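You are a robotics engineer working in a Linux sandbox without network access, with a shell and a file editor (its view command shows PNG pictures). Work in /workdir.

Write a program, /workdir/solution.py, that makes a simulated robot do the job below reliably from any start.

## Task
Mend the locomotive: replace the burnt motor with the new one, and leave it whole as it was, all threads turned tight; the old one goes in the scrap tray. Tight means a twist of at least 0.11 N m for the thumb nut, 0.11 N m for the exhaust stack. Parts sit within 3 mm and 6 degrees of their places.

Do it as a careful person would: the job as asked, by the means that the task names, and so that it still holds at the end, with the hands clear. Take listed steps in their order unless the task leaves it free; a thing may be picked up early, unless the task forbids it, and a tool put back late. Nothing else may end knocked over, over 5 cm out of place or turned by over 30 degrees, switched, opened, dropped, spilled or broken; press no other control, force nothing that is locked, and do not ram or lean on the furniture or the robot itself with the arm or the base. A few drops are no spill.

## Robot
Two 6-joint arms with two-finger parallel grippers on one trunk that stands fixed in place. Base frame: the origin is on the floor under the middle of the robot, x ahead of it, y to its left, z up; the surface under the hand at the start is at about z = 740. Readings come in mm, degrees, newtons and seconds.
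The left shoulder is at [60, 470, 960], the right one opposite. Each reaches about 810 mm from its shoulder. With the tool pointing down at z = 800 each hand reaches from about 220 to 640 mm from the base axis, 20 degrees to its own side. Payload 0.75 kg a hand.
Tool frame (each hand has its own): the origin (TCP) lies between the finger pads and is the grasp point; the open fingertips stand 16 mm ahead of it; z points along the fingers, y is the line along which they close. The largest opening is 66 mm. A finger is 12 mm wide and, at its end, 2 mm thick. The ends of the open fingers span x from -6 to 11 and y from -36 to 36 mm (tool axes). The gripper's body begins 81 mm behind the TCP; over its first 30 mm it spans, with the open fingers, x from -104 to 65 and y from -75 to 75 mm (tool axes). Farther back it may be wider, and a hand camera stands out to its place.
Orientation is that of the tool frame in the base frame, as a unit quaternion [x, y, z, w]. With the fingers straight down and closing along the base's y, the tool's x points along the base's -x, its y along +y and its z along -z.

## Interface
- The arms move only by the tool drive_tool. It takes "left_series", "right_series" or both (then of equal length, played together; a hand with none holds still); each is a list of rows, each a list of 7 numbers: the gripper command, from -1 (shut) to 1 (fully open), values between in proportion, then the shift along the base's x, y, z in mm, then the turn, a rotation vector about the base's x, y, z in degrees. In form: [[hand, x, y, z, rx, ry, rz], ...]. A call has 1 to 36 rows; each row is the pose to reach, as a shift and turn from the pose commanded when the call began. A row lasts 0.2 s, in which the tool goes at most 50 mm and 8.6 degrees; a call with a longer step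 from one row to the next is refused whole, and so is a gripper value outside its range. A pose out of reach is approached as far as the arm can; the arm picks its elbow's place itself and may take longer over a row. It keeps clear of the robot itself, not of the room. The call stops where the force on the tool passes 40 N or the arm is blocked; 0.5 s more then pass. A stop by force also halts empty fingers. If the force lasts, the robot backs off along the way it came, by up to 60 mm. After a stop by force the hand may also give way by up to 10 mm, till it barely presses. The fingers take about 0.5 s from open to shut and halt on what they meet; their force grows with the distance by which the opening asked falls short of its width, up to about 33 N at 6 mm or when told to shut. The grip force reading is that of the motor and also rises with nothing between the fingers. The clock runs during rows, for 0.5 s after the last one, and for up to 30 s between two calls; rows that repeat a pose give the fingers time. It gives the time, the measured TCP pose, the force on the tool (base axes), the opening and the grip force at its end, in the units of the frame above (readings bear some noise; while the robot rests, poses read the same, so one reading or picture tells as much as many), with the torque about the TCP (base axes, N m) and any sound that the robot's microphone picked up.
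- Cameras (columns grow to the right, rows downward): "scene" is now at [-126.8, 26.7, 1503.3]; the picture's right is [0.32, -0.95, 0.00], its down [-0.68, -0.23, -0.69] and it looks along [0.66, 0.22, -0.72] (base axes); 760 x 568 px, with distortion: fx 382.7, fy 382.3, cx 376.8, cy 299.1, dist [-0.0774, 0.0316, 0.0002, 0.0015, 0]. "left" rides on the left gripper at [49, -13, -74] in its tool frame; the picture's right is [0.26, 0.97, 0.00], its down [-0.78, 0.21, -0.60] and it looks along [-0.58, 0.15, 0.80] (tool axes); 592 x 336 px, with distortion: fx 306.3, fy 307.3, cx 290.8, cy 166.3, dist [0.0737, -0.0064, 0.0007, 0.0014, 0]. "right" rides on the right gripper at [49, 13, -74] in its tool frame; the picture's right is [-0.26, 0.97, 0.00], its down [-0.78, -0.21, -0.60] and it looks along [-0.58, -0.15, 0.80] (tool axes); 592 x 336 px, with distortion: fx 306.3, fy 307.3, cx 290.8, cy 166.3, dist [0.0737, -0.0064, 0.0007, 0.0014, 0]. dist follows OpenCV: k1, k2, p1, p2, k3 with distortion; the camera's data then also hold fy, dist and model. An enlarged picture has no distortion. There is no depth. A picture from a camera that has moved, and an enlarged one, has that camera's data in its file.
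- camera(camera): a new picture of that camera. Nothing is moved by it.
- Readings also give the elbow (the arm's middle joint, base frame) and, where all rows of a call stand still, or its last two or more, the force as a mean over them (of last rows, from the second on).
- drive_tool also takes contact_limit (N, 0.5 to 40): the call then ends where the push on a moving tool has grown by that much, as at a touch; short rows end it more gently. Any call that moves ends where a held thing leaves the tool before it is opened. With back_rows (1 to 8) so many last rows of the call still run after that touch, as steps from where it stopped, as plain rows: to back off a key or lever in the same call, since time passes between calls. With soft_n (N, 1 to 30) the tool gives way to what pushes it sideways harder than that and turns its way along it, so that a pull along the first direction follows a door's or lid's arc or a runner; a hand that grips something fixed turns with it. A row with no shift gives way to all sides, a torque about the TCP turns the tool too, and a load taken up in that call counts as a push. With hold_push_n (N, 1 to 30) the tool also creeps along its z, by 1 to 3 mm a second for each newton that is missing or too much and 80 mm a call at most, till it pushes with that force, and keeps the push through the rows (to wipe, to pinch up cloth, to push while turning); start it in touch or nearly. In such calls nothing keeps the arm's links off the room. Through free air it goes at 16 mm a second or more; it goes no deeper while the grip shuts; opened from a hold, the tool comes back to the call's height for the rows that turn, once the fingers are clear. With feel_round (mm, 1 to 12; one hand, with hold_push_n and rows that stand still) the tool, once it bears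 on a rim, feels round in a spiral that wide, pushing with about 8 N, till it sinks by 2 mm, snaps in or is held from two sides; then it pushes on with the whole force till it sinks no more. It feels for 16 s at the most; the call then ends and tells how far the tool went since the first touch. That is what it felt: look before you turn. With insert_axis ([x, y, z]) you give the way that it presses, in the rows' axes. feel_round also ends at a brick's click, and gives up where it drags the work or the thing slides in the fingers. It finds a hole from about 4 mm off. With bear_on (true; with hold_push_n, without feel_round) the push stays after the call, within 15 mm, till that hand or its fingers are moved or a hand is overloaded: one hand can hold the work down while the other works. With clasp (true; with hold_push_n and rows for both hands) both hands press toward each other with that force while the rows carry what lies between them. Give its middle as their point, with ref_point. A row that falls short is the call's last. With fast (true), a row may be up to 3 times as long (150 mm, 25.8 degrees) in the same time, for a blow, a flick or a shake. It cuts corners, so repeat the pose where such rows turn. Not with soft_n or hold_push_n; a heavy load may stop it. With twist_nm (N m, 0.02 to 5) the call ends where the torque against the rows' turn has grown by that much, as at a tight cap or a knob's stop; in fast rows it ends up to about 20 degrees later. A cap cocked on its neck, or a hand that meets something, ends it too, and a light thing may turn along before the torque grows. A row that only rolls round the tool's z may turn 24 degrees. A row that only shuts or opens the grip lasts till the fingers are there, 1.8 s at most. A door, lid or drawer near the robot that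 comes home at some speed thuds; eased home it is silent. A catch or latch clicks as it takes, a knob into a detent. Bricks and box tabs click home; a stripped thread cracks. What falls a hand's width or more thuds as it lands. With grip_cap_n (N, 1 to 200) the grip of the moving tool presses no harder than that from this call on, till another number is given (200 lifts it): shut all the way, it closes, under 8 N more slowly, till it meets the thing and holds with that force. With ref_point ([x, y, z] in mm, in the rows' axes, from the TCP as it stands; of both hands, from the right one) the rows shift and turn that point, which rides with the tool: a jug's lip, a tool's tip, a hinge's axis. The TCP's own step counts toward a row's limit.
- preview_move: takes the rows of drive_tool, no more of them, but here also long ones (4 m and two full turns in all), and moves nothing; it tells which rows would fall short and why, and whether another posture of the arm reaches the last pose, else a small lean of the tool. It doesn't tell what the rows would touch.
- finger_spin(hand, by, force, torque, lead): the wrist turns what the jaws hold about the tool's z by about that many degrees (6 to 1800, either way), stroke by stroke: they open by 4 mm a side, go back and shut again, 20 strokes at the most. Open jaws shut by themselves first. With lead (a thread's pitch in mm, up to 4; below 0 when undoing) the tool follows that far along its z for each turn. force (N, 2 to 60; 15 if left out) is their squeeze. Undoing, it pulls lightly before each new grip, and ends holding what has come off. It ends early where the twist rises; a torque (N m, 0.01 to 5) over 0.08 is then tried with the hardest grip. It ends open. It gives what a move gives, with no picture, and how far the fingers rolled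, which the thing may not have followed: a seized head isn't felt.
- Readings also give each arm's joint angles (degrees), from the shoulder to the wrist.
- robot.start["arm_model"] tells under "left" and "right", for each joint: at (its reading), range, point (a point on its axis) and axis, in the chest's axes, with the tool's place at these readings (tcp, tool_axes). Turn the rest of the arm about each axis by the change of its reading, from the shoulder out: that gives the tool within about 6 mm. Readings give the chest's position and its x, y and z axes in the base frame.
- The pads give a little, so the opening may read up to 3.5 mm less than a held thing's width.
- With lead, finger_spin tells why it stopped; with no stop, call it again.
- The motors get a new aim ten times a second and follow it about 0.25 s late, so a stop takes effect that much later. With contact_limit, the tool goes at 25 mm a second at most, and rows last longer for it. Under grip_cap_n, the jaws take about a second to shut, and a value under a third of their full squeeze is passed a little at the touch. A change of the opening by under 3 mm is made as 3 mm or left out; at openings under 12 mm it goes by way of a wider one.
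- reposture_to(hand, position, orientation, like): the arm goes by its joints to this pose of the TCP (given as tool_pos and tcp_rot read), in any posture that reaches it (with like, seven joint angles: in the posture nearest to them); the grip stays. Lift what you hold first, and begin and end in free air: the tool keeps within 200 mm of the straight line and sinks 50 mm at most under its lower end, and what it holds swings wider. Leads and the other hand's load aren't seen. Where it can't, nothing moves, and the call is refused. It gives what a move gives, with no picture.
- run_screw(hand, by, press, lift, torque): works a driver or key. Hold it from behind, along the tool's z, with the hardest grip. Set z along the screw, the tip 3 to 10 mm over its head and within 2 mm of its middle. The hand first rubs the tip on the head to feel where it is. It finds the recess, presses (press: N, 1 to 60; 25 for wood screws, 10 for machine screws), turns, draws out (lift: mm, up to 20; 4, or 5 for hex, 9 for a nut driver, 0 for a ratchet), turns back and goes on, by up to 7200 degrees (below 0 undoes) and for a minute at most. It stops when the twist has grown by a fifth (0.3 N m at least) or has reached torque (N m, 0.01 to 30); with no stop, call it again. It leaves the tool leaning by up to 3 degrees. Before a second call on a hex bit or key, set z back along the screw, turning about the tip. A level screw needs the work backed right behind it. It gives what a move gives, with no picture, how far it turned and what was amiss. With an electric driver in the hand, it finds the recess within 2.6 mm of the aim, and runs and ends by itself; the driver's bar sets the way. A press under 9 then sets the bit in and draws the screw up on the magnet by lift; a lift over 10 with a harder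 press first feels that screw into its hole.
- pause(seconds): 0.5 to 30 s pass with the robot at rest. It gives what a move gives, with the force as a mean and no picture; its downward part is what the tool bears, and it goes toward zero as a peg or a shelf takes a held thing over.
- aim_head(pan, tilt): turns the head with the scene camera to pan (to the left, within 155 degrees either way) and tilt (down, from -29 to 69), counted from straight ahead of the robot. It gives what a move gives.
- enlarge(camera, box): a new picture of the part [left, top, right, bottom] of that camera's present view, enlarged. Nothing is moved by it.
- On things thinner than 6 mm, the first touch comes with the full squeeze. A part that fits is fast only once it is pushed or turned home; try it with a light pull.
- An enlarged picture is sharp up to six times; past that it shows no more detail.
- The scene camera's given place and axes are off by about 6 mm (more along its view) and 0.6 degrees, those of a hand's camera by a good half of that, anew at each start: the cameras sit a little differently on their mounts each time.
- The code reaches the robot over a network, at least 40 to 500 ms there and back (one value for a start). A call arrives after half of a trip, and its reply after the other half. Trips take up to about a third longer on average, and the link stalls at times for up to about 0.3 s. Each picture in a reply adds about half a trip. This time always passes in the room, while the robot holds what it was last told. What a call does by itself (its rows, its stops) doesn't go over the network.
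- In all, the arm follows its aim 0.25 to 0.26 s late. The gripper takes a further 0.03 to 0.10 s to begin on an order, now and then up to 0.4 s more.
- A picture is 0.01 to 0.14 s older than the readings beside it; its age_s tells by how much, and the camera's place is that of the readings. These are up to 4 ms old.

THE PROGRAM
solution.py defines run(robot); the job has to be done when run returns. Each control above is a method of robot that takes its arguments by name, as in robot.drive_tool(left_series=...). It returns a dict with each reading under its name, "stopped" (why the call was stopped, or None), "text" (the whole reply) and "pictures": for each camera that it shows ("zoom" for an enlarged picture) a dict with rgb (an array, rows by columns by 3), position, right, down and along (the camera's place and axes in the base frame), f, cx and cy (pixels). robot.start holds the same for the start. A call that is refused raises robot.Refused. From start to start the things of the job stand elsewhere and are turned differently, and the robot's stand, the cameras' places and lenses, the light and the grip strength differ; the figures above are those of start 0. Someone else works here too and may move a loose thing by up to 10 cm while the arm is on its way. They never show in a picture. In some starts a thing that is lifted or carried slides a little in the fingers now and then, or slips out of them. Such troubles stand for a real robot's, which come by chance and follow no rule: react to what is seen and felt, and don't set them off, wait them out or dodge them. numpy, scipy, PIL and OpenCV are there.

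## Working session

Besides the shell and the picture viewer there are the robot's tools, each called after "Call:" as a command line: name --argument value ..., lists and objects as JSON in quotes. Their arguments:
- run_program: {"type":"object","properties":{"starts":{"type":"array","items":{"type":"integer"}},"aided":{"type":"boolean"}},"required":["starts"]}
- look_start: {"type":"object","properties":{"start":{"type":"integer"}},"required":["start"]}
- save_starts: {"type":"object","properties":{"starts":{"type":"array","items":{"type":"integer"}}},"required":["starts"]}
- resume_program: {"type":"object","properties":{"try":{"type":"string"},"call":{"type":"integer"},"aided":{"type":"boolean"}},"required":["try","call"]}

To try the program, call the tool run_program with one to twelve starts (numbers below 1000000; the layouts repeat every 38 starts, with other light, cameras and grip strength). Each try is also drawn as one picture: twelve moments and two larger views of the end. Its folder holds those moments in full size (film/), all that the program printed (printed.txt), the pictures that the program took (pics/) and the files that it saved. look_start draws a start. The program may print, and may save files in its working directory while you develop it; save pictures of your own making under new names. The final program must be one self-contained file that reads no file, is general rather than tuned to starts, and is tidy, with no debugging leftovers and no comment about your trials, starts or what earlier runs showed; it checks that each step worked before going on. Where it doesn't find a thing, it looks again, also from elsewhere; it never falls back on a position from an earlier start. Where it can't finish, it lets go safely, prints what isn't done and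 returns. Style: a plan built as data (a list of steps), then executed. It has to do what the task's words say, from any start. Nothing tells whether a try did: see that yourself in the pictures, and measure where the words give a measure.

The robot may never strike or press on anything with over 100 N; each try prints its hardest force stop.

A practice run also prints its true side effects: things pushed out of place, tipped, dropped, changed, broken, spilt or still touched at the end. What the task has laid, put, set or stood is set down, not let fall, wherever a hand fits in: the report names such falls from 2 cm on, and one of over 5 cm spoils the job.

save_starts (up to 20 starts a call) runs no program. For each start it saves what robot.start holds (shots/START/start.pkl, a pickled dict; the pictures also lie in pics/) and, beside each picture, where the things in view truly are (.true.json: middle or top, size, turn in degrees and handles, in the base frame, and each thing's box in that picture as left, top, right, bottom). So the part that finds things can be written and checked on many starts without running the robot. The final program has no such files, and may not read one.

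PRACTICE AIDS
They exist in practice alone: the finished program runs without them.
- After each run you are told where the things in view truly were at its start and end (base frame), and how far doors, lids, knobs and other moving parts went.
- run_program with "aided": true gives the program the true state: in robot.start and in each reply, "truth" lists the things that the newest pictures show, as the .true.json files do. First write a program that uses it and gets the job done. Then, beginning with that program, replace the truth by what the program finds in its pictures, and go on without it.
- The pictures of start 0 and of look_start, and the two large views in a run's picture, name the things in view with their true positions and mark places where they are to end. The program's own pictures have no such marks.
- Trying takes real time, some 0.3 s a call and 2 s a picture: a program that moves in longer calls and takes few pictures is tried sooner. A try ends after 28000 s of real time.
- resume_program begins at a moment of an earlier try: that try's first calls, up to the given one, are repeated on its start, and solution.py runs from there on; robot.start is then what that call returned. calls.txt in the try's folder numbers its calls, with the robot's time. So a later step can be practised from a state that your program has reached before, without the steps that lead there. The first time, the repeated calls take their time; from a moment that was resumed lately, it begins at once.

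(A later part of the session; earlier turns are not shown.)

```bash
cd /workdir; cat dev/job.py
```

```text
from world import *
import copy
import functools
import itertools


# ---------------------------------------------------------------- ways to move

REACH, FULL_REACH = 585.0, 595.0        # from shoulder to wrist: with ease, and at most
PITCHES = [sign * pitch for pitch in (0, 6, 12, 18, 26, 34, 42, 48, 56, 66, 78, 90, 102, 114, 132, 138) for sign in (1, -1)][1:]
FINE_LEAN, MOST_LEAN = 45.0, 60.0       # of the tool from the vertical: for fine work, and at all
GRASP_SHIFTS = ((0, 0), (0, 3), (8, 0))         # for a fallen part: toward its foot, and back along the tool
STROKE = 153.0              # the last joint turns a thread from this angle to its opposite
SKEW = 0.955                # the angle between the tool's z and the line from the wrist to the pads
RESISTING, TIGHT, ENOUGH = 0.1, 0.21, 0.15      # N m: a thread begins to bear; it is tight; it will do where the fingers slip
FREE_HEIGHT = 4.5           # how far over its place a part rests on its thread's start
ATTEMPTS = 5
SEEKING = [(0, 0, 0)] * 2 + [rot((0, 0, yaw)) @ (1.1, 0, 0) for yaw in (180, 300, 60, 240, 0, 120)]        # aims round a part's place


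def lattice(x, y, z, spacing):
    axes = [np.linspace(low, high, math.ceil((high - low) / spacing) + 1) for low, high in (x, y, z)]
    return np.stack(np.meshgrid(*axes), -1).reshape(-1, 3)


FINGER_POINTS = np.vstack([lattice((np.interp(z, (-70, 16), (-32, -0.5)), np.interp(z, (-70, -43, -30, 16), (27, 25, 19, 9.4))),
                                   (np.interp(z, (-30, 16), (4, 0)), np.interp(z, (-43, -30, 16), (46, 22, 2))), (z, z), 7)
                           for z in (16, 10, 4, -2, -8, -14, -20, -26, -32, -38, -44, -56, -70)])
BODY_POINTS = np.vstack([lattice((-104, 65), (-75, 75), (z, z), 14) for z in (-81, -111)] + [lattice((30, 74), (-38, 38), (-74, -56), 18)])


@functools.lru_cache
def gripper_points(*gaps):
    return np.vstack([(FINGER_POINTS + (0, gap / 2, 0)) * (1, s, 1) for s in (-1, 1) for gap in gaps] + [BODY_POINTS])


def box_distance(points, bounds):
    return np.linalg.norm(np.maximum(np.maximum(bounds[0] - points, points - bounds[1]), 0), axis=-1)


def rolled(grasp, angle):
    """A grasp turned about the line from the wrist to the pads."""
    return grasp @ twist(np.r_[0, 0, 0, rot((0, SKEW, 0)) @ (0, 0, angle)], PAD)


@dataclass
class Move:
    name: str
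    hand: Hand
    grasp: np.ndarray           # the tool's pose in the part's frame
    start: np.ndarray           # the part's poses
    end: np.ndarray
    prepares: bool = False      # whether it only makes another move possible


class Planner:
    """Chooses hands, grasps, resting places and ways."""

    def __init__(self, world):
        self.world = world
        self.care = 1.0         # scales the room that the gripper has to have

    def clearance(self, points, without=None):
        """How far each point is from the nearest thing."""
        distances = [box_distance(points, bounds) for bounds in FIXED_BOXES] + [box_distance(apply(self.world.hands[0].frame, points), TRUNK)]
        distances += [box_distance(apply(inv(T), points), PARTS[name].bounds) for name, T in self.world.at.items() if name != without]
        return np.min(distances, axis=0)

    def allows(self, hand, tool, name, room):
        """Whether the hand can open, close and lift the part at this pose; the room it needs grows from the fingertips back."""
        part = PARTS[name]
        if abs(tool[2, 1]) > 0.25 or max(hand.stretch(tool), hand.stretch(raised(tool, part.lift))) > REACH:
            return False
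        points = gripper_points(part.opening, part.width - 2)
        if (self.clearance(apply(tool, points), name) < 0.01 + self.care * room * (16 - points[:, 2])).any():
            return False
        try:
            rolls = [abs(hand.joints_for(raised(tool, height))[5]) for height in (0, part.lift + 40)]
            return max(rolls) < 165 - 0.5 * (180 - tilt_of(tool))
        except Trouble:
            return False

    def poses_allowed(self, hand, name, grasp, places, parking=False):
        """Those poses of a part, at the first place that has any, in which the hand can hold it; the easiest first.

        For parking there has to be room to spare; otherwise the hand's camera has to look down on the work.
        """
        for room, place in itertools.product((0.14, 0.08) if parking else (0.05,), places):
            poses = [T for T in turned(place, PARTS[name])
                     if (parking or (T @ grasp @ hand.mount)[2, 2] < -0.32) and self.allows(hand, T @ grasp, name, room)]
            if poses:
                return sorted(poses, key=lambda T: abs(hand.joints_for(T @ grasp)[5]))
        return []

    def grasps(self, name, source, tilt, lean=MOST_LEAN):
        """The hands and grasps that can take a part at the source and bring it to this tilt, with its pose; the most upright first."""
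        part = PARTS[name]
        leans = {pitch: max(abs(abs(pitch) - angle) for angle in (tilt_of(source), tilt)) for pitch in PITCHES}
        pitches = [pitch for pitch in sorted(leans, key=leans.get) if leans[pitch] < lean]
        hands = sorted(self.world.hands, key=lambda hand: np.linalg.norm(hand.shoulder - source[:3, 3]))
        for pitch, hand, spin, (down, back) in itertools.product(pitches, hands, part.spins, GRASP_SHIFTS[:1 if upright(source) else None]):
            grasp = pose((0, 0, part.hold - down), downward(spin) @ rot((0, pitch, 0))) @ pose(-PAD - (0, 0, back))
            for start in self.poses_allowed(hand, name, grasp, [source])[:1]:
                yield hand, grasp, start

    def deliver(self, name, grasps, places, prepares=False):
        """The move with the first of these grasps that serves at one of the places, or None."""
        for hand, grasp, start in grasps:
            for end in self.poses_allowed(hand, name, grasp, places, underside(name, places[0]) < OVER_BOARD):
                return Move(name, hand, grasp, start, end, prepares)
        return None

    def transfer(self, name, source, places, prepares=False):
        grasps = self.grasps(name, source, tilt_of(places[0]), MOST_LEAN if prepares else FINE_LEAN)
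        return self.deliver(name, grasps, places, prepares)

    def onto_stud(self, name, source):
        """The move of a threaded part to its place, gripped for the first stroke, or None."""
        hand, grasp = self.screwing(name)
        grasp = rolled(grasp, -STROKE)
        starts = self.poses_allowed(hand, name, grasp, [source])
        return Move(name, hand, grasp, starts[0], pose(PARTS[name].place)) if starts else None

    def stopover(self, name, plan_from):
        """A move that stands a part on the board, if it can be where a plan can be made; else one that lays it ready for that; or None."""
        source, spots, rests = self.world.at[name], self.spots(name, 40), resting_poses(PARTS[name])
        righting, laying = (list(self.grasps(name, source, tilt)) for tilt in (0, 90))
        if not righting and not laying:
            return None
        stands = [T for T in rests if upright(T)][::3]
        good = list(itertools.islice((spot @ T for spot in spots for T in stands if plan_from(spot @ T)), 8))
        if not upright(source):
            good += [spot @ T for spot in spots[:16] for T in stands]
        move = good and self.deliver(name, righting, good, True)
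        for T in (spot @ T for spot in spots[:8] for T in rests if abs(tilt_of(T) - 90) < 5):
            if move or not good:
                break
            move = self.transfer(name, T, good, True) and self.deliver(name, laying, [T], True)
        return move or None

    def clearing(self, name):
        """The move of a loose neighbour that gives a part more room, or None."""
        middle = apply(self.world.at[name], PARTS[name].mark)

        def distance(other, T):
            return box_distance(apply(inv(T), middle), PARTS[other].bounds)

        neighbours = {other: distance(other, T) for other, T in self.world.at.items() if other in self.world.loose - {name, "tray"}}
        for other in sorted(neighbours, key=neighbours.get):
            spots = [T for T in self.spots(other) if distance(other, T) > 120] if neighbours[other] < 100 else []
            move = spots and self.transfer(other, self.world.at[other], spots, True)
            if move:
                return move
        return None

    def first_of(self, *plans):
        """The first of these plans that can be made; each comes with the care that it is made with."""
        for plan, care in plans:
            self.care = care
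            result = plan()
            if result:
                return result
        raise Trouble("no hand has the room or the reach")

    def next_move(self, name, plan_from):
        """The planned move of a part from where it is, or else one that prepares it."""
        direct = functools.partial(plan_from, self.world.at[name])
        stopover, clearing = functools.partial(self.stopover, name, plan_from), functools.partial(self.clearing, name)
        return self.first_of((direct, 1), (stopover, 1), (direct, 0.6), (stopover, 0.6), (clearing, 1), (direct, 0.2), (stopover, 0.2))

    def spots(self, name, spacing=15):
        """Places on the board for a part: the roomy ones first, and of those the near ones."""
        bounds = PARTS[name].bounds
        spots = lattice(np.add(BOARD_X, (12, -12)) - bounds[:, 0], np.add(BOARD_Y, (12, -12)) - bounds[:, 1], (BOARD_TOP, BOARD_TOP), spacing)
        others = [(BLOCK_BOX, 40), (CHASSIS_BOX, 60 + 0.6 * bounds[1, 2])]
        for other, T in self.world.at.items():
            if other != name and other not in self.world.fitted:
                corners = apply(T, PARTS[other].shape.corners)
                tallest = max(bounds[1, 2], corners[:, 2].max() - BOARD_TOP)
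                others.append((np.array([corners.min(0), corners.max(0)]), (60 if other in ("tray", "new motor") else 30) + 0.6 * tallest))
        room = np.min([box_distance(spots[:, :2], (area - bounds[::-1])[:, :2]) / wanted for area, wanted in others], axis=0)
        from_trunk = apply(self.world.hands[0].frame, spots)[:, 0] + bounds[0, 0] - TRUNK[1, 0]
        cost = np.linalg.norm(spots - PARTS[name].place, axis=1) + 0.5 * np.maximum(spots[:, 0], -60)
        cost += 600 * np.maximum(1 - room, 0) + 25 * np.maximum(45 - from_trunk, 0)
        poses = [pose(spots[k]) for k in np.argsort(cost) if room[k] > 0.15 and from_trunk[k] > 20]
        if not poses:
            raise Trouble(f"there is no room for the {name}")
        return poses

    def spot_for(self, hand, name, grasp):
        """The part's pose at the best spot at which this grasp can stand it, or else lay it."""
        fallen = [spot @ T for spot in self.spots(name, 40) for T in resting_poses(PARTS[name]) if not upright(T)]
        stand, lay = (functools.partial(self.poses_allowed, hand, name, grasp, places, True) for places in (self.spots(name), fallen))
        return self.first_of((stand, 1), (stand, 0.6), (stand, 0.2), (lay, 1), (lay, 0.2))[0]

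    def screwing(self, name):
        """The hand for a threaded part, and its grasp in the middle of a stroke: upright, or leant as far as reach asks."""
        part = PARTS[name]
        hand = min(self.world.hands, key=lambda hand: np.linalg.norm(hand.shoulder - part.place))
        away = part.place - hand.shoulder
        for lean in np.arange(0, 15, 0.5):
            turn = downward(math.degrees(math.atan2(away[1], away[0]))) @ rot((0, -lean - SKEW, 0))
            grasp = pose((0, 0, part.hold + 0.12 * lean), turn) @ pose(-PAD)
            if hand.stretch(raised(pose(part.place) @ grasp, part.entry + 2)) < FULL_REACH:
                return hand, grasp
        raise Trouble(f"no hand reaches the {name}")

    def way(self, hand, T):
        """The corners of the lowest way to T that goes up, across and down, clear of everything."""
        points = gripper_points(hand.gap)
        if self.world.held:
            _, name, grip = self.world.held
            points = np.vstack([points, apply(grip, lattice(*PARTS[name].bounds.T, 12))])
        start = hand.pose
        for level in np.arange(min(max(start[2, 3], T[2, 3]), 930), 1150, 15):
            up, over = (raised(end, max(0, level - end[2, 3])) for end in (start, T))
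            path = hand.line(hand.joints_for(up), over, 18)
            if all(self.clearance(apply(hand.pose_at(q), points)).min() > 12 for q in path):
                return [corner for corner, end in ((up, start), (over, T)) if corner[2, 3] > end[2, 3] + 2] + [T]
        raise Trouble("there is no clear way")

    def viewpoint(self, hand, T, target):
        """The pose at or beside T from which the camera tells best where the target on the locomotive is."""
        view, rated = copy.copy(hand.last_view), []
        for shift in lattice((-65, 65), (-65, 65), (0, 0), 65):
            tool = pose(shift) @ T
            things = self.world.things(hand, tool)
            view.pose = tool @ hand.mount
            points, normal, _, _ = outline(view, list(things.values()), [k for k, name in enumerate(things) if name in self.world.loco], 10)
            J = jacobian(view, points, normal, target) if len(points) else np.zeros((0, 6))
            doubt = math.sqrt(np.trace(np.linalg.inv(J.T @ J / 9 + np.eye(6) / 9)[:3, :3]))
            rated.append((doubt + 0.003 * np.linalg.norm(shift) + 0.2 * max(0, hand.stretch(tool) - FULL_REACH), tool))
        return min(rated, key=lambda r: r[0])[1]


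# ---------------------------------------------------------------- the work

class Mender:
    """The steps of the job. Each of them can be taken up again from wherever it broke off."""

    def __init__(self, robot):
        self.hands = [Hand(robot, name) for name in ("left", "right")]
        self.world = World(robot, self.hands)
        self.planner = Planner(self.world)
        self.undone = {name: 0.0 for name, part in PARTS.items() if part.thread}      # degrees from tight

    def travel(self, hand, T):
        for corner in self.planner.way(hand, T):
            hand.move(corner)

    def rest_pose(self, hand):
        return inv(hand.frame) @ pose((330, 500 * hand.side, 1060), downward())

    def busy_hands(self):
        return [hand for hand in self.hands if np.linalg.norm(offset(hand.pose, self.rest_pose(hand))[:3]) > 40]

    def rest(self):
        for hand in self.busy_hands():
            self.travel(hand, self.rest_pose(hand))
            hand.restate()

    # ---- taking and leaving

    def take(self, hand, name, T, grasp):
        """Close the fingers on a part that is at T."""
        part, world = PARTS[name], self.world
        over = apply(T, part.shape.corners)[:, 2].max() - apply(T @ grasp, PAD)[2] + 26
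        if abs(hand.gap - part.opening) > 3:
            hand.set_gap(part.opening)
        self.travel(hand, raised(T @ grasp, over))
        for _ in range(3):
            if name in world.fitted:
                world.take_bearings(hand)
            else:
                T = world.sight_loose(hand, hand.view(), name, T)
            miss = offset(hand.pose, raised(T @ grasp, over))
            if np.linalg.norm(miss[:2]) < 4 and np.linalg.norm(miss[3:]) < 1.2:
                break
            hand.move(raised(T @ grasp, over))
        world.at[name] = T
        goal = apply(T @ grasp, PAD)
        hand.ease(goal + (0, 0, over - 8), PAD, 1.0, 0.1)
        hand.plumb(goal, PAD, 7)
        hand.ease(goal, PAD, 1.0, 0.5)
        hand.set_gap(0)
        if not -4 < hand.gap - part.width < 1.5:
            raise Trouble(f"the fingers did not close on the {name}")

    def pick_up(self, hand, name):
        """Lift a gripped part straight up, till it is clear."""
        world, start = self.world, hand.pose
        height = PARTS[name].lift if world.on_chassis(name) else 25
        world.held = hand, name, inv(start) @ world.forget(name)
        world.fitted.discard(name)
        hand.plumb(apply(start, PAD) + (0, 0, 16), PAD, 6)
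        hand.move(raised(start, height), 12)

    def release(self, T):
        """Let go of the held part, which rests at T, and rise clear of it."""
        hand, name, _ = self.world.held
        self.world.held, self.world.at[name] = None, T
        self.withdraw(hand, name)

    def withdraw(self, hand, name):
        hand.restate()
        hand.set_gap(PARTS[name].opening)
        top = apply(self.world.at[name], PARTS[name].shape.corners)[:, 2].max()
        hand.move(raised(hand.pose, top - apply(hand.pose, PAD)[2] + 26), 10)

    def fetch(self, name, plan_from):
        """Pick up a part as planned from where it is, if need be after moves that prepare this; returns its planned end pose."""
        for _ in range(5):
            move = self.planner.next_move(name, plan_from)
            self.take(move.hand, move.name, move.start, move.grasp)
            self.pick_up(move.hand, move.name)
            if not move.prepares:
                return move.end
            self.set_down(move.end)
            self.rest()
            self.world.survey()
        raise Trouble(f"the {name} does not lie right for any hand")

    def set_down(self, T, onto=None):
        """Stand the held part at T, on the board or on a loose thing."""
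        world = self.world
        hand, name, grip = world.held
        self.travel(hand, raised(T @ inv(grip), 30))
        view = hand.view()
        world.sight_held(view)
        if onto:
            world.sight_loose(hand, view, onto, world.at[onto])
        grip = world.held[2]
        hand.move(raised(T @ inv(grip), 7), 8)
        hand.press(3)
        if (hand.pose @ grip)[2, 3] > T[2, 3] + 6:
            raise Trouble(f"the {name} does not come down")
        self.release(T)

    def hover(self, T, height, within):
        """Hold the part at this height over its place, where its pose is T."""
        for _ in range(3):
            hand, _, grip = self.world.held
            hand.move(raised(T @ inv(grip), height), 12)
            self.world.sight_over_place()
            miss = offset(hand.pose @ self.world.held[2], T)
            if np.linalg.norm(miss[:2]) < within and np.linalg.norm(miss[3:5]) < 1.8 and abs(miss[5]) < 0.3 * within:
                return

    def seat(self, T):
        """Bring the held part down onto its place, where its pose is T."""
        world = self.world
        hand, name, grip = world.held
        part = PARTS[name]
        key = apply(T, part.key)
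        home = key + (0, 0, FREE_HEIGHT if part.thread else 0)
        beside = pose(part.berth) @ T
        self.travel(hand, self.planner.viewpoint(hand, raised(beside @ inv(grip), part.lift), key))
        world.sight_held(world.take_bearings(hand))
        self.hover(beside, part.lift, 4)
        for aside in SEEKING:
            self.hover(beside, part.entry + 10, 2.5)
            point = apply(world.held[2], part.key)
            hand.ease(key + aside + (0, 0, part.entry + 5), point, 0.35, 0.1)
            hand.plumb(home + aside + (0, 0, 1), point, 3.5)
            hand.press(4)
            miss = apply(hand.pose, point) - home
            if miss[2] < 2.8 and np.linalg.norm(miss[:2]) < 4:
                return
            hand.restate()
            hand.plumb(key + (*miss[:2], part.entry + 8), point)
        raise Trouble(f"the {name} does not go home")

    # ---- threads

    def stroke(self, hand, name, angle, **options):
        """Turn the gripped part about its thread, as far as the last joint allows; positive angles tighten."""
        start = hand.rolled
        end = np.clip(start + angle, -STROKE - 5, STROKE + 5)
        try:
            hand.roll(np.add(PARTS[name].place, (0, 0, PARTS[name].hold)), end - start, 17, **options)
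        finally:
            self.undone[name] = max(0, self.undone[name] + start - hand.rolled)

    def grip_thread(self, hand, name, grasp, angle):
        """Take a threaded part on its stud, rolled by this angle from the middle of the stroke."""
        part = PARTS[name]
        self.take(hand, name, raised(pose(part.place), 3.0 * min(1, self.undone[name] / part.thread)), rolled(grasp, angle))

    def regrip(self, hand, name, grasp, angle):
        """Let go, roll back over the part and take it anew."""
        self.withdraw(hand, name)
        hand.roll(apply(hand.pose, PAD), angle - hand.rolled, 24)
        self.grip_thread(hand, name, grasp, angle)

    def unscrew(self, hand, name, grasp):
        """Turn a threaded part till it is free of its stud; the last stroke begins where the thread still holds."""
        part = PARTS[name]
        self.grip_thread(hand, name, grasp, STROKE)
        for _ in range(16):
            remaining = part.thread - self.undone[name]
            self.stroke(hand, name, -min(2 * STROKE, remaining if remaining > 40 else math.inf))
            if self.undone[name] > part.thread + 1.6 * STROKE and self.comes_off(hand, name):
                return
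            self.regrip(hand, name, grasp, STROKE)
        raise Trouble(f"the {name} does not come off")

    def comes_off(self, hand, name):
        """Lift a little: whether the gripped part leaves the chassis behind. If not, it is set back."""
        start, grip = apply(hand.pose, PAD), inv(hand.pose) @ raised(pose(PARTS[name].place), FREE_HEIGHT)
        hand.plumb(start + (0, 0, 6), PAD, 3)
        try:
            if self.world.height_over_place(hand, name, grip) > FREE_HEIGHT + 2.5:
                self.world.at[name] = hand.pose @ grip
                return True
        except Trouble as trouble:
            print(f"Unsure whether the {name} is free: {trouble}.")
        hand.plumb(start, PAD, 3.5)
        return False

    def tighten(self, hand, name, grasp):
        """Turn a threaded part on; whether it came tight."""
        running = [0.12]
        for _ in range(13):
            self.stroke(hand, name, 2 * STROKE, twist_nm=RESISTING)
            resists = hand.stopped or hand.torque > np.median(running) + RESISTING
            if not resists:
                running.append(hand.torque)
            self.regrip(hand, name, grasp, -STROKE)
            if resists:
                torque = self.nip_up(hand, name, np.median(running))
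                if torque > ENOUGH:
                    print(f"The {name} took a twist of {torque:.2f} N m.")
                    return True
                self.regrip(hand, name, grasp, -STROKE)
        return False

    def nip_up(self, hand, name, running):
        """Turn on in small steps till the thread is tight; returns the greatest twist, less that of free running."""
        peak = 0.0
        for step in range(16):
            self.stroke(hand, name, 4 if step < 3 else 8)
            torque = hand.torque - running
            peak = max(peak, torque)
            if peak > TIGHT or (peak > ENOUGH and torque < peak - 0.08) or (step > 5 and peak < 0.5 * RESISTING):
                break
        return peak

    # ---- the steps

    def get_ready(self, _):
        for hand in self.busy_hands():
            hand.move(self.rest_pose(hand))
            hand.restate()
        self.world.find_loco()
        self.world.survey(PARTS)
        for hand in self.hands:
            hand.set_gap(OPEN_GAP)
            self.travel(hand, pose((-150, 210 * hand.side, 900), downward()))
            self.world.calibrate(hand)
            for x, y, z, yaw in ((-130, 110, 960, -30), (-90, 40, 950, 0)):
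                hand.move(pose((x, y * hand.side, z), downward(yaw * hand.side)))
                self.world.take_bearings(hand)
            self.rest()

    def set_aside(self, name):
        if not self.world.on_chassis(name):
            return
        spots = self.planner.spots(name)
        if name in self.undone and name in self.world.fitted:
            hand, grasp = self.planner.screwing(name)
            end = self.planner.spot_for(hand, name, rolled(grasp, -STROKE))
            self.unscrew(hand, name, grasp)
            self.pick_up(hand, name)
        else:
            end = self.fetch(name, lambda source: self.planner.transfer(name, source, spots))
        self.set_down(end)

    def scrap(self, name):
        if "tray" not in self.world.at:
            self.look_for("tray")
        places = [self.world.at["tray"] @ pose((0, 0, TRAY_FLOOR))]
        if name not in self.world.scrapped:
            self.set_down(self.fetch(name, lambda source: self.planner.transfer(name, source, places)), "tray")
            self.rest()
        if not self.world.check_scrapped(name):
            raise Trouble(f"the {name} is not seen in the tray")

    def put_on(self, name):
        if name not in self.world.fitted:
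            end = self.fetch(name, lambda source: self.planner.transfer(name, source, [pose(PARTS[name].place)]))
            self.seat(end)
            self.release(end)
            self.rest()
        if not self.world.check_fitted(name):
            raise Trouble(f"the {name} is not seen in its place")

    def screw_on(self, name):
        part, world = PARTS[name], self.world
        hand, grasp = self.planner.screwing(name)
        if name in world.fitted:
            self.grip_thread(hand, name, grasp, -STROKE)
        else:
            self.seat(self.fetch(name, lambda source: self.planner.onto_stud(name, source)))
            world.held, world.at[name], self.undone[name] = None, pose(part.place), part.thread
            world.fitted.add(name)
        tight = self.tighten(hand, name, grasp)
        self.withdraw(hand, name)
        world.at[name] = pose(part.place)
        self.rest()
        if not tight or (self.undone[name] > 0.15 * part.thread and not world.check_fitted(name)):
            self.set_aside(name)
            raise Trouble(f"the {name} does not screw home")

    # ---- when things go wrong

    def look_for(self, name):
        """Search with the hands' cameras for a part that the scene camera does not show."""
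        for hand in self.hands:
            for x, y, yaw in ((-150, 60, 0), (-60, 120, 90), (-150, 240, 0), (-60, 330, -90)):
                self.travel(hand, pose((x, y * hand.side, 990), downward(yaw * hand.side)))
                hand.set_gap(OPEN_GAP)
                if self.world.search([hand.view()], name, hand):
                    return self.rest()
            self.rest()
        self.world.last_tiles[name] = None
        raise Trouble(f"the {name} is not to be found")

    def free_hands(self, name):
        """Stand a held part on the board, open the fingers and bring the hands to rest."""
        world = self.world
        if world.held and world.held[0].holds:
            hand, held, grip = world.held
            hand.move(raised(hand.pose, PARTS[held].lift), 8)
            if "tray" not in world.at:
                world.survey(["tray"])
            self.set_down(self.planner.spot_for(hand, held, inv(grip)))
        world.held = None
        for hand in self.busy_hands():
            hand.set_gap(PARTS[name].opening if name in PARTS else OPEN_GAP)
            hand.move(raised(hand.pose, 50), 12)
        self.rest()

    def recover(self, name):
        """Free the hands, and see anew where the part and all else is."""
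        world = self.world
        self.free_hands(name)
        if name not in PARTS:
            return
        world.fitted.discard(name)
        world.survey(PARTS)
        if name not in world.at and not (name == "burnt motor" and world.check_scrapped(name)):
            self.look_for(name)
        if name in self.undone and world.off_place(name) < 7:
            world.at[name] = pose(PARTS[name].place)
            world.fitted.add(name)
        elif name not in world.scrapped and world.off_place(name) < 4:
            world.check_fitted(name)

    def perform(self, action, name):
        """Do a step; after a trouble, sort things out and try again."""
        for attempt in range(ATTEMPTS):
            try:
                if attempt or (name in self.world.loose and name not in self.world.at):
                    self.recover(name)
                action(self, name)
                self.rest()
                return self.world.survey()
            except Exception as trouble:        # a refusal of the robot, or a fit that breaks down, is met in the same way
                print(f"Trouble with the {name}: {trouble}.")
        raise Trouble(f"giving up on the {name}")

    def let_go(self, name):
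        """Leave things safe: put down what is held, if need be where it is, and take the hands away."""
        for _ in range(2):
            try:
                return self.free_hands(name)
            except Exception as trouble:
                print(f"Trouble in letting go: {trouble}.")
                if self.world.held:
                    hand, self.world.held = self.world.held[0], None
                    hand.lower_till_touch()


PLAN = [
    (Mender.get_ready, "locomotive"),
    (Mender.set_aside, "cab"),
    (Mender.set_aside, "stack"),
    (Mender.set_aside, "bonnet"),
    (Mender.set_aside, "rear nut"),
    (Mender.set_aside, "front nut"),
    (Mender.set_aside, "ballast"),
    (Mender.scrap, "burnt motor"),
    (Mender.put_on, "new motor"),
    (Mender.put_on, "ballast"),
    (Mender.screw_on, "front nut"),
    (Mender.screw_on, "rear nut"),
    (Mender.put_on, "bonnet"),
    (Mender.screw_on, "stack"),
    (Mender.put_on, "cab"),
]


def run(robot):
    mender = Mender(robot)
    for index, (action, name) in enumerate(PLAN):
        try:
            mender.perform(action, name)
        except Trouble:
            mender.let_go(name)
            print("Not done:", "; ".join(f"{action.__name__.replace('_', ' ')}: {name}" for action, name in PLAN[index:]))
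            return
    print("The motor is replaced and the locomotive is whole again.")
```

```bash
cd /workdir; cat dev/world.py
```

```text
from arm import *
from parts import *


# ---------------------------------------------------------------- what is where

PLANAR = np.array([1, 1, 0.02, 0.01, 0.01, 1])
SEEN, GLIMPSED = 0.45, 0.35         # shares of a thing's outline that a picture has to show


def match(view, things, names, pivot, sigma, **options):
    """Fit the named things, as one rigid group, to the picture."""
    return fit(view, list(things.values()), [k for k, name in enumerate(things) if name in names], pivot, sigma, **options)


def fingers(tool, gap):
    return {s: (shape, tool @ pose((0, s * gap / 2, 0))) for s, shape in FINGERS.items()}


def frame_round(view, point, radius):
    """A box of the picture that holds a ball round the point."""
    size = np.array([view.width, view.height])
    half = size * np.clip(radius * view.f / np.linalg.norm(point - view.pose[:3, 3]) / view.width, 1 / 12, 0.5)
    middle = np.clip(view.project(point), half, size - half)
    return [round(v) for v in (*(middle - half), *(middle + half))]


def peaks(view, colour, radius, background, allowed, count=4):
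    """The patches that look most like this colour would on grey, as (likeness, middle); their radius is in pixels."""
    wanted = tones(colour) - tones(GREY)
    miss = np.linalg.norm((view.tones - background - wanted) * (0.5, 1, 1), axis=2) / np.linalg.norm(wanted * (0.5, 1, 1))
    likeness = cv2.GaussianBlur((np.exp(-2 * miss ** 2) * allowed).astype(np.float32), (0, 0), radius / 2)
    tops = np.argwhere((likeness == cv2.dilate(likeness, np.ones((2 * int(radius) + 1,) * 2))) & (likeness > 0.15))
    return sorted(((likeness[y, x], (x, y)) for y, x in tops), reverse=True)[:count]


def best_view(views, point):
    """The picture that shows the point farthest from its border."""
    return min(views, key=lambda view: np.abs(view.project(point) / (view.width, view.height) - 0.5).max())


def difference(view, earlier):
    """How much each pixel of a close-up differs from an earlier close-up of the same camera."""
    before = cv2.warpPerspective(earlier.tones, view.K @ np.linalg.inv(earlier.K), (view.width, view.height), borderMode=cv2.BORDER_REPLICATE)
    return np.linalg.norm(cv2.GaussianBlur(view.tones - before, (0, 0), 2), axis=2)


def turned(T, part):
    """The poses in which a part looks as it does at T."""
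    return [T @ pose(rotation=rot((0, 0, yaw))) for yaw in part.likeness]


def resting_poses(part):
    """How a part can rest with its mark over the origin of a level surface."""
    period = 360 / len(part.likeness)
    turns = [rot((0, 0, yaw)) @ rot((0, tilt, 0)) for tilt in (0, *part.tumbles) for yaw in ROUND if tilt % 180 or yaw < period]
    return [pose((*-(R @ part.mark)[:2], -(part.shape.corners @ R[2]).min()), R) for R in turns]


def tilt_of(T):
    return math.degrees(math.acos(np.clip(T[2, 2], -1, 1)))


def upright(T):
    return tilt_of(T) < 20


def underside(name, T):
    """The height of a part's lowest point."""
    return apply(T, PARTS[name].shape.corners)[:, 2].min()


class World:
    """Where the things are, in the work frame, and the ways to see it."""

    def __init__(self, robot, hands):
        self.robot, self.hands = robot, hands
        self.at = {name: pose(part.place) for name, part in PARTS.items() if name not in ("new motor", "tray")}
        self.fitted = set(self.at)      # the parts that sit in their places on the chassis
        self.scrapped = set()           # the parts that lie in the tray
        self.last_seen = {}             # where the parts were whose places are not known ...
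        self.last_tiles = {}            # ... and how the board looked then
        self.refuted = []               # (name, pose) of what a hand's camera did not bear out
        self.held = None                # (hand, name, the part's pose in the tool frame)
        self.scene = None               # the scene camera's whole view ...
        self.tiles = []                 # ... and its latest close-ups of the board

    def things(self, hand=None, tool=None):
        things = {"board": (BOARD, np.eye(4)), "chassis": (CHASSIS, np.eye(4))}
        things.update({name: (PARTS[name].shape, T) for name, T in self.at.items()})
        if hand:
            tool = hand.pose if tool is None else tool
            things.update(fingers(tool, hand.gap))
            if self.held:
                things[self.held[1]] = (PARTS[self.held[1]].shape, tool @ self.held[2])
        return things

    @property
    def loco(self):
        return {"chassis", *self.fitted}

    @property
    def loose(self):
        return set(PARTS) - self.fitted - self.scrapped - {self.held and self.held[1]}

    def forget(self, name):
        self.last_seen[name], self.last_tiles[name] = self.at.pop(name), self.tiles
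        return self.last_seen[name]

    # ---- with the scene camera

    def close_up(self, point, radius):
        box = frame_round(self.scene, np.asarray(point, float), radius)
        view = View(self.robot.enlarge(camera="scene", box=box)["pictures"]["zoom"])
        view.pose = self.scene.pose
        return view

    def move_frame(self, motion):
        self.scene.pose = inv(motion) @ self.scene.pose
        for hand in self.hands:
            hand.frame = hand.frame @ motion

    def find_loco(self):
        """Find the locomotive, and lay the work frame on it."""
        for pan, tilt in ((0, 52), (25, 48), (-25, 48)):
            self.robot.aim_head(pan=pan, tilt=tilt)
            self.tiles, self.last_tiles = [], {}
            self.scene = View(self.robot.camera(camera="scene")["pictures"]["scene"])
            pixels = np.stack(np.meshgrid(np.arange(self.scene.width), np.arange(self.scene.height)), -1)
            below = self.scene.on_level(pixels, 830).reshape(*pixels.shape[:2], 3)
            in_reach = (np.abs(below[..., :2] - (430, 0)) < (230, 400)).all(-1)
            radius = 40 * self.scene.f / 900
            for _, (x, y) in peaks(self.scene, GREEN, radius, np.median(self.scene.tones, axis=(0, 1)), in_reach):
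                view = self.close_up(below[y, x], 330)
                for yaw in sorted(ROUND, key=lambda yaw: min(yaw, 360 - yaw)):
                    frame = pose((*below[y, x, :2], 0), rot((0, 0, yaw)))
                    view.pose = inv(frame) @ self.scene.pose
                    found = match(view, self.things(), self.loco | {"board"}, (0, 0, 800), (40, 40, 8, 0.5, 0.5, 12),
                                  reach=70, turns=(-12, -6, 0, 6, 12))
                    if found.score > GLIMPSED - 0.1:
                        self.move_frame(frame @ twist(found.x * (1, 1, 0, 0, 0, 1), np.zeros(3)))
                        found = match(self.close_up((0, 0, 780), 330), self.things(), self.loco | {"board"}, (0, 0, 780),
                                      (6, 6, 6, 0.6, 0.6, 0.6), reach=20)
                        self.scene.pose = inv(found.motion) @ self.scene.pose
                        return
        raise Trouble("the locomotive is not to be seen")

    def follow_loco(self, view):
        """Keep the work frame on the locomotive, should it have been moved with or on its board."""
        for spread, options in ((4, dict(reach=12)), (50, dict(reach=180, turns=range(-15, 16, 5), tries=6))):
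            found = match(view, self.things(), self.loco | {"board"}, (0, 0, 780), spread * PLANAR * (1, 1, 1, 1, 1, 0.25), **options)
            if found.score > GLIMPSED:
                self.move_frame(found.motion)
                view.pose = self.scene.pose
                found = match(view, self.things(), self.loco, (0, 0, 790), 2 * PLANAR, reach=12)
                return self.move_frame(found.motion if found.score > GLIMPSED else np.eye(4))
        raise Trouble("the board is not where it was")

    def survey(self, wanted=()):
        """See where the loose things lie now, and look for the wanted ones. One that is found nowhere is taken to be hidden where it was."""
        tiles = [self.close_up((-30, y, 760), 220) for y in (0, -230, 230)]
        self.follow_loco(tiles[0])
        for view in tiles:
            view.pose = self.scene.pose
        unseen = {}
        for name in sorted(self.loose & set(self.at)):
            score, T = self.confirm(best_view(tiles, self.at[name][:3, 3]), name, self.at[name])
            if score < GLIMPSED:
                unseen[name] = self.forget(name)
            else:
                self.at[name] = T
        self.tiles = tiles
        self.last_tiles = {name: earlier for name, earlier in self.last_tiles.items() if name in self.loose - set(self.at)}
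        for name in sorted({*wanted, *unseen} & self.loose - set(self.at), reverse=True):
            if not self.search(self.tiles, name) and name in unseen:
                self.at[name] = unseen[name]

    def confirm(self, view, name, T, spread=6.0, turn=6.0):
        """How well a part is seen to rest near T, and its pose there."""
        part = PARTS[name]
        things = {**self.things(), name: (part.shape, T)}
        middle = apply(T, part.mark)
        turns = (0,) if part.likeness == ROUND and abs(T[2, 2]) > 0.9 else (-2 * turn, 0, 2 * turn)
        reach = 2 * spread * view.f / np.linalg.norm(middle - view.pose[:3, 3])
        found = match(view, things, {name}, middle, np.r_[spread, spread, turn * PLANAR[2:]], reach=reach, turns=turns)
        return (found.score if found.count > 15 else 0.0), found.motion @ T

    def search(self, views, name, hand=None):
        """Look for a loose part in these pictures: on the bare board, where it belongs, then on other tops. Notes it if it is found."""
        part, best = PARTS[name], GLIMPSED
        in_place = [(best_view(views, place), [pose(place)]) for place in (part.place, part.stand) if place]
        bodies = list(self.things(hand).values())
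        for guesses in (self.guesses(views, name, bodies, [GREY]), in_place, self.guesses(views, name, bodies, TOP_COLOURS)):
            for view, poses in guesses:
                for T in poses:
                    score, T = self.confirm(view, name, T, part.spread, 8)
                    score *= self.likelihood(name, T) * view.inside(view.project(apply(T, part.shape.corners))).mean()
                    if score > best and self.is_in_sight(view, name, T) and (guesses is in_place or self.is_borne(name, T)):
                        best, self.at[name] = score, T
                if best > SEEN:
                    return True
        return best > GLIMPSED

    def likelihood(self, name, T):
        """A weight for a pose: a part rather stands than lies, is not turned round, and is not where it was looked for in vain."""
        if len(PARTS[name].likeness) == 1 and T[:2, 1] @ self.last_seen[name][:2, 1] < -0.1:
            return 0.0
        refuted = any(other == name and np.linalg.norm(T[:3, 3] - at[:3, 3]) < 8 and T[:3, 2] @ at[:3, 2] > 0.9 for other, at in self.refuted)
        return (1 if upright(T) else 0.9) * (0.7 if refuted else 1)

    def suspect(self, name, bodies, points):
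        """Whether a lost part may be at these points: it was near, or the scene camera does not show them as it did."""
        if not self.last_tiles.get(name):
            return np.ones(points.shape[:-1], bool)
        rays = points - self.scene.pose[:3, 3]
        distance = np.linalg.norm(rays, axis=-1)
        depth = cast(bodies, self.scene.pose[:3, 3], (rays / distance[..., None]).reshape(-1, 3))[0].reshape(distance.shape)
        same = np.zeros(distance.shape, bool)
        for tile, earlier in zip(self.tiles, self.last_tiles[name]):
            pixels = tile.project(points)
            same |= tile.inside(pixels) & (sample(difference(tile, earlier), pixels) < 0.1)
        near = np.linalg.norm((points - apply(self.last_seen[name], PARTS[name].mark))[..., :2], axis=-1) < 40
        return ~same | (depth < distance - 5) | (near & (underside(name, self.last_seen[name]) < OVER_BOARD))

    def guesses(self, views, name, bodies, colours):
        """For the patches in a part's colour on the tops that have these colours: the picture, and how the part might rest there."""
        part, patches = PARTS[name], []
        for view in views:
            small = np.stack(np.meshgrid(np.arange(2, view.width, 4), np.arange(2, view.height, 4)), -1)
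            eye, rays = view.pose[:3, 3], view.rays(small)
            depth, shades, _ = cast(bodies, eye, rays)
            board, tops = ((np.abs(shades[:, None] - among).max(-1) < 1).any(-1).reshape(small.shape[:2]) for among in ([GREY], colours))
            if board.sum() > 200:
                background = np.median(view.tones[2::4, 2::4][board], axis=0)
                tops &= self.suspect(name, bodies, (eye + rays * (np.minimum(depth, 3000)[:, None] - 10)).reshape(*board.shape, 3))
                tops = cv2.resize(tops.astype(np.uint8), (view.width, view.height), interpolation=cv2.INTER_NEAREST)
                radius = 0.4 * np.ptp(part.bounds, axis=0).min() * view.f * -view.pose[2, 2] / (view.pose[2, 3] - BOARD_TOP)
                patches += [(likeness, pixel, view) for likeness, pixel in peaks(view, part.colour, radius, background, tops)]
        tried = []
        for _, pixel, view in sorted(patches, key=lambda patch: -patch[0]):
            spot = view.on_level(pixel, BOARD_TOP)[0]
            if len(tried) < 4 and all(np.linalg.norm(spot - other) > part.spread for other in tried):
                tried.append(spot)
                poses = [pose((*view.on_level(pixel, level + apply(T, part.mark)[2])[0, :2], level)) @ T
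                         for level in TOP_LEVELS for T in resting_poses(part)]
                yield best_view(views, spot), [T for T in poses if self.likelihood(name, T) and self.is_borne(name, T)]

    def is_borne(self, name, T):
        """Whether there is a top right under a part at T."""
        bodies = [body for other, body in self.things().items() if other != name]
        depth = cast(bodies, np.r_[apply(T, PARTS[name].mark)[:2], 1000], np.array([[0, 0, -1.0]]))[0][0]
        return abs(1000 - depth - underside(name, T)) < 1.5

    def is_in_sight(self, view, name, T):
        """Whether a part at T would show, and is not just another one that is known to be there."""
        rays = apply(T, 0.5 * (PARTS[name].shape.corners + PARTS[name].mark)) - view.pose[:3, 3]
        distance = np.linalg.norm(rays, axis=1)
        others = [(PARTS[other].shape, at) for other, at in self.at.items() if other not in (name, "tray")]
        return np.mean(cast(others, view.pose[:3, 3], rays / distance[:, None])[0] > distance) > 0.3

    def off_place(self, name):
        """How far across a part is from its place on the chassis."""
        return np.linalg.norm((self.at[name][:3, 3] - PARTS[name].place)[:2])

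    def on_chassis(self, name):
        return underside(name, self.at[name]) > OVER_BOARD

    def check_fitted(self, name):
        """Count a part as fitted if it is seen in its place."""
        view = self.close_up((0, 0, 810), 170)
        self.follow_loco(view)
        view.pose = self.scene.pose
        place = min(turned(pose(PARTS[name].place), PARTS[name]), key=lambda T: abs(offset(T, self.at[name])[5]))
        score, seen = self.confirm(view, name, place, 3, 3)
        miss = offset(place, seen)
        if score < GLIMPSED or np.linalg.norm(miss[:2]) > 2.4 or abs(miss[5]) > 3:
            return False
        self.at[name] = place
        self.fitted.add(name)
        return True

    def check_scrapped(self, name):
        """Count a part as scrapped if something dark is seen in the red tray."""
        if "tray" not in self.at:
            return False
        tray = self.at["tray"]
        view = self.close_up(tray[:3, 3], 110)
        inside = np.stack(np.meshgrid(np.arange(-40, 41), np.arange(-50, 51), [22]), -1)[:, :, 0]
        redness = sample(view.tones, view.project(apply(tray, inside)))[..., 1]
        if np.mean(redness < 0.5 * np.median(redness)) > 0.025:
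            self.scrapped.add(name)
        return name in self.scrapped

    # ---- with a hand's camera

    def calibrate(self, hand):
        """Find how the camera sits on the hand, from the fingers in its picture."""
        view = hand.view()
        view.pose = hand.stated_mount
        things = {**fingers(np.eye(4), hand.gap), "backdrop": (BACKDROP, np.eye(4))}
        found = match(view, things, set(FINGERS), (0, 0, 0), (3, 3, 3, 0.3, 0.3, 0.3), reach=30)
        if found.score < 0.7:
            raise Trouble(f"the {hand.name} camera does not show its fingers")
        hand.mount = inv(found.motion) @ hand.stated_mount

    def sight_loco(self, hand, view, things, needed=True):
        """The locomotive's motion against where the hand takes it to be."""
        sigma = 1.5 * np.maximum(np.sqrt(np.diag(hand.pose_doubt())), (1, 1, 1, 0.4, 0.4, 0.4))
        pivot = hand.pose[:3, 3]
        found = match(view, things, self.loco, pivot, sigma, reach=15, tries=2)
        if needed and found.score < SEEN:
            wide = match(view, things, self.loco | {"board"}, pivot, np.maximum(sigma, (6, 6, 6, 2, 2, 2)),
                         reach=45, turns=(-6, -4, -2, 0, 2, 4, 6), tries=5)
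            found = max(found, wide, key=lambda f: f.score)
        if needed and found.score < GLIMPSED:
            raise Trouble(f"the {hand.name} camera does not find the locomotive")
        return found

    def take_bearings(self, hand, needed=True):
        """Correct the hand's pose by what its camera sees of the locomotive; a held part may hide it where it is not needed."""
        view = hand.view()
        found = self.sight_loco(hand, view, self.things(hand), needed)
        if found.score > GLIMPSED and found.count > 60:
            hand.learn(inv(found.motion) @ hand.pose, found.info)
        view.pose = hand.pose @ hand.mount
        return view

    def sight(self, hand, view, name, T, sigma):
        """The fit of a part near T to a picture that may show the hand's fingers, or None."""
        part = PARTS[name]
        middle = apply(T, (0, 0, part.hold))
        reach = 3 * sigma[0] * view.f / np.linalg.norm(middle - view.pose[:3, 3])
        found = match(view, {**self.things(hand), name: (part.shape, T)}, {name}, middle, sigma, reach=reach, turns=(-sigma[5], 0, sigma[5]))
        return found if found.score > GLIMPSED - 0.07 and found.count > 25 else None

    def sight_loose(self, hand, view, name, T):
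        """The pose of a loose part that should be near T; if it is not there, its place is forgotten."""
        tilt = 3 if underside(name, T) > OVER_BOARD else 0.7
        found, farther = (self.sight(hand, view, name, T, (spread, spread, 2.5, tilt, tilt, turn)) for spread, turn in ((4, 4), (14, 10)))
        if not found or (farther and farther.score > found.score + 0.1 and np.linalg.norm((farther.x - found.x)[:2]) > 3):
            self.refuted.append((name, self.forget(name)))
            raise Trouble(f"the {name} is not where it was")
        return found.motion @ T

    def sight_held(self, view):
        """See how the held part sits in the fingers; returns the covariance of that."""
        hand, name, grip = self.held
        tilt = 0.7 if PARTS[name].thread else 4
        found = self.sight(hand, view, name, hand.pose @ grip, (2.5, 2.5, 2.5, tilt, tilt, tilt))
        if not found:
            return np.diag([4, 4, 4, 1, 1, 1.0])
        self.held = hand, name, inv(hand.pose) @ found.motion @ hand.pose @ grip
        return found.doubt(view)

    def sight_over_place(self):
        """See where the held part hangs over the locomotive, with the hand's camera and the scene camera."""
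        hand = self.held[0]
        doubt = self.sight_held(self.take_bearings(hand, needed=False)) + hand.pose_doubt()
        _, name, grip = self.held
        view = self.close_up((0, 0, 840), 150)
        loco = match(view, self.things(hand), self.loco, (0, 0, 790), 2 * PLANAR, reach=8)
        view.pose = inv(loco.motion) @ view.pose
        found = self.sight(hand, view, name, hand.pose @ grip, (2, 2, 2, 0.7, 0.7, 1.5))
        if found and loco.score > GLIMPSED - 0.07:
            x = doubt @ np.linalg.solve(doubt + found.doubt(view), found.x)
            self.held = hand, name, inv(hand.pose) @ twist(x, found.pivot) @ hand.pose @ grip

    def height_over_place(self, hand, name, grip):
        """How far a gripped part is seen to be over its place, be the locomotive lifted along or not."""
        view, T = hand.view(), hand.pose @ grip
        found = self.sight(hand, view, name, T, (2, 2, 2, 0.7, 0.7, 0.7))
        things = self.things(hand)
        things["gripped"] = things.pop(name)[0], T
        loco = self.sight_loco(hand, view, things)
        return (inv(loco.motion) @ (found.motion @ T if found else T))[2, 3] - PARTS[name].place[2]
```

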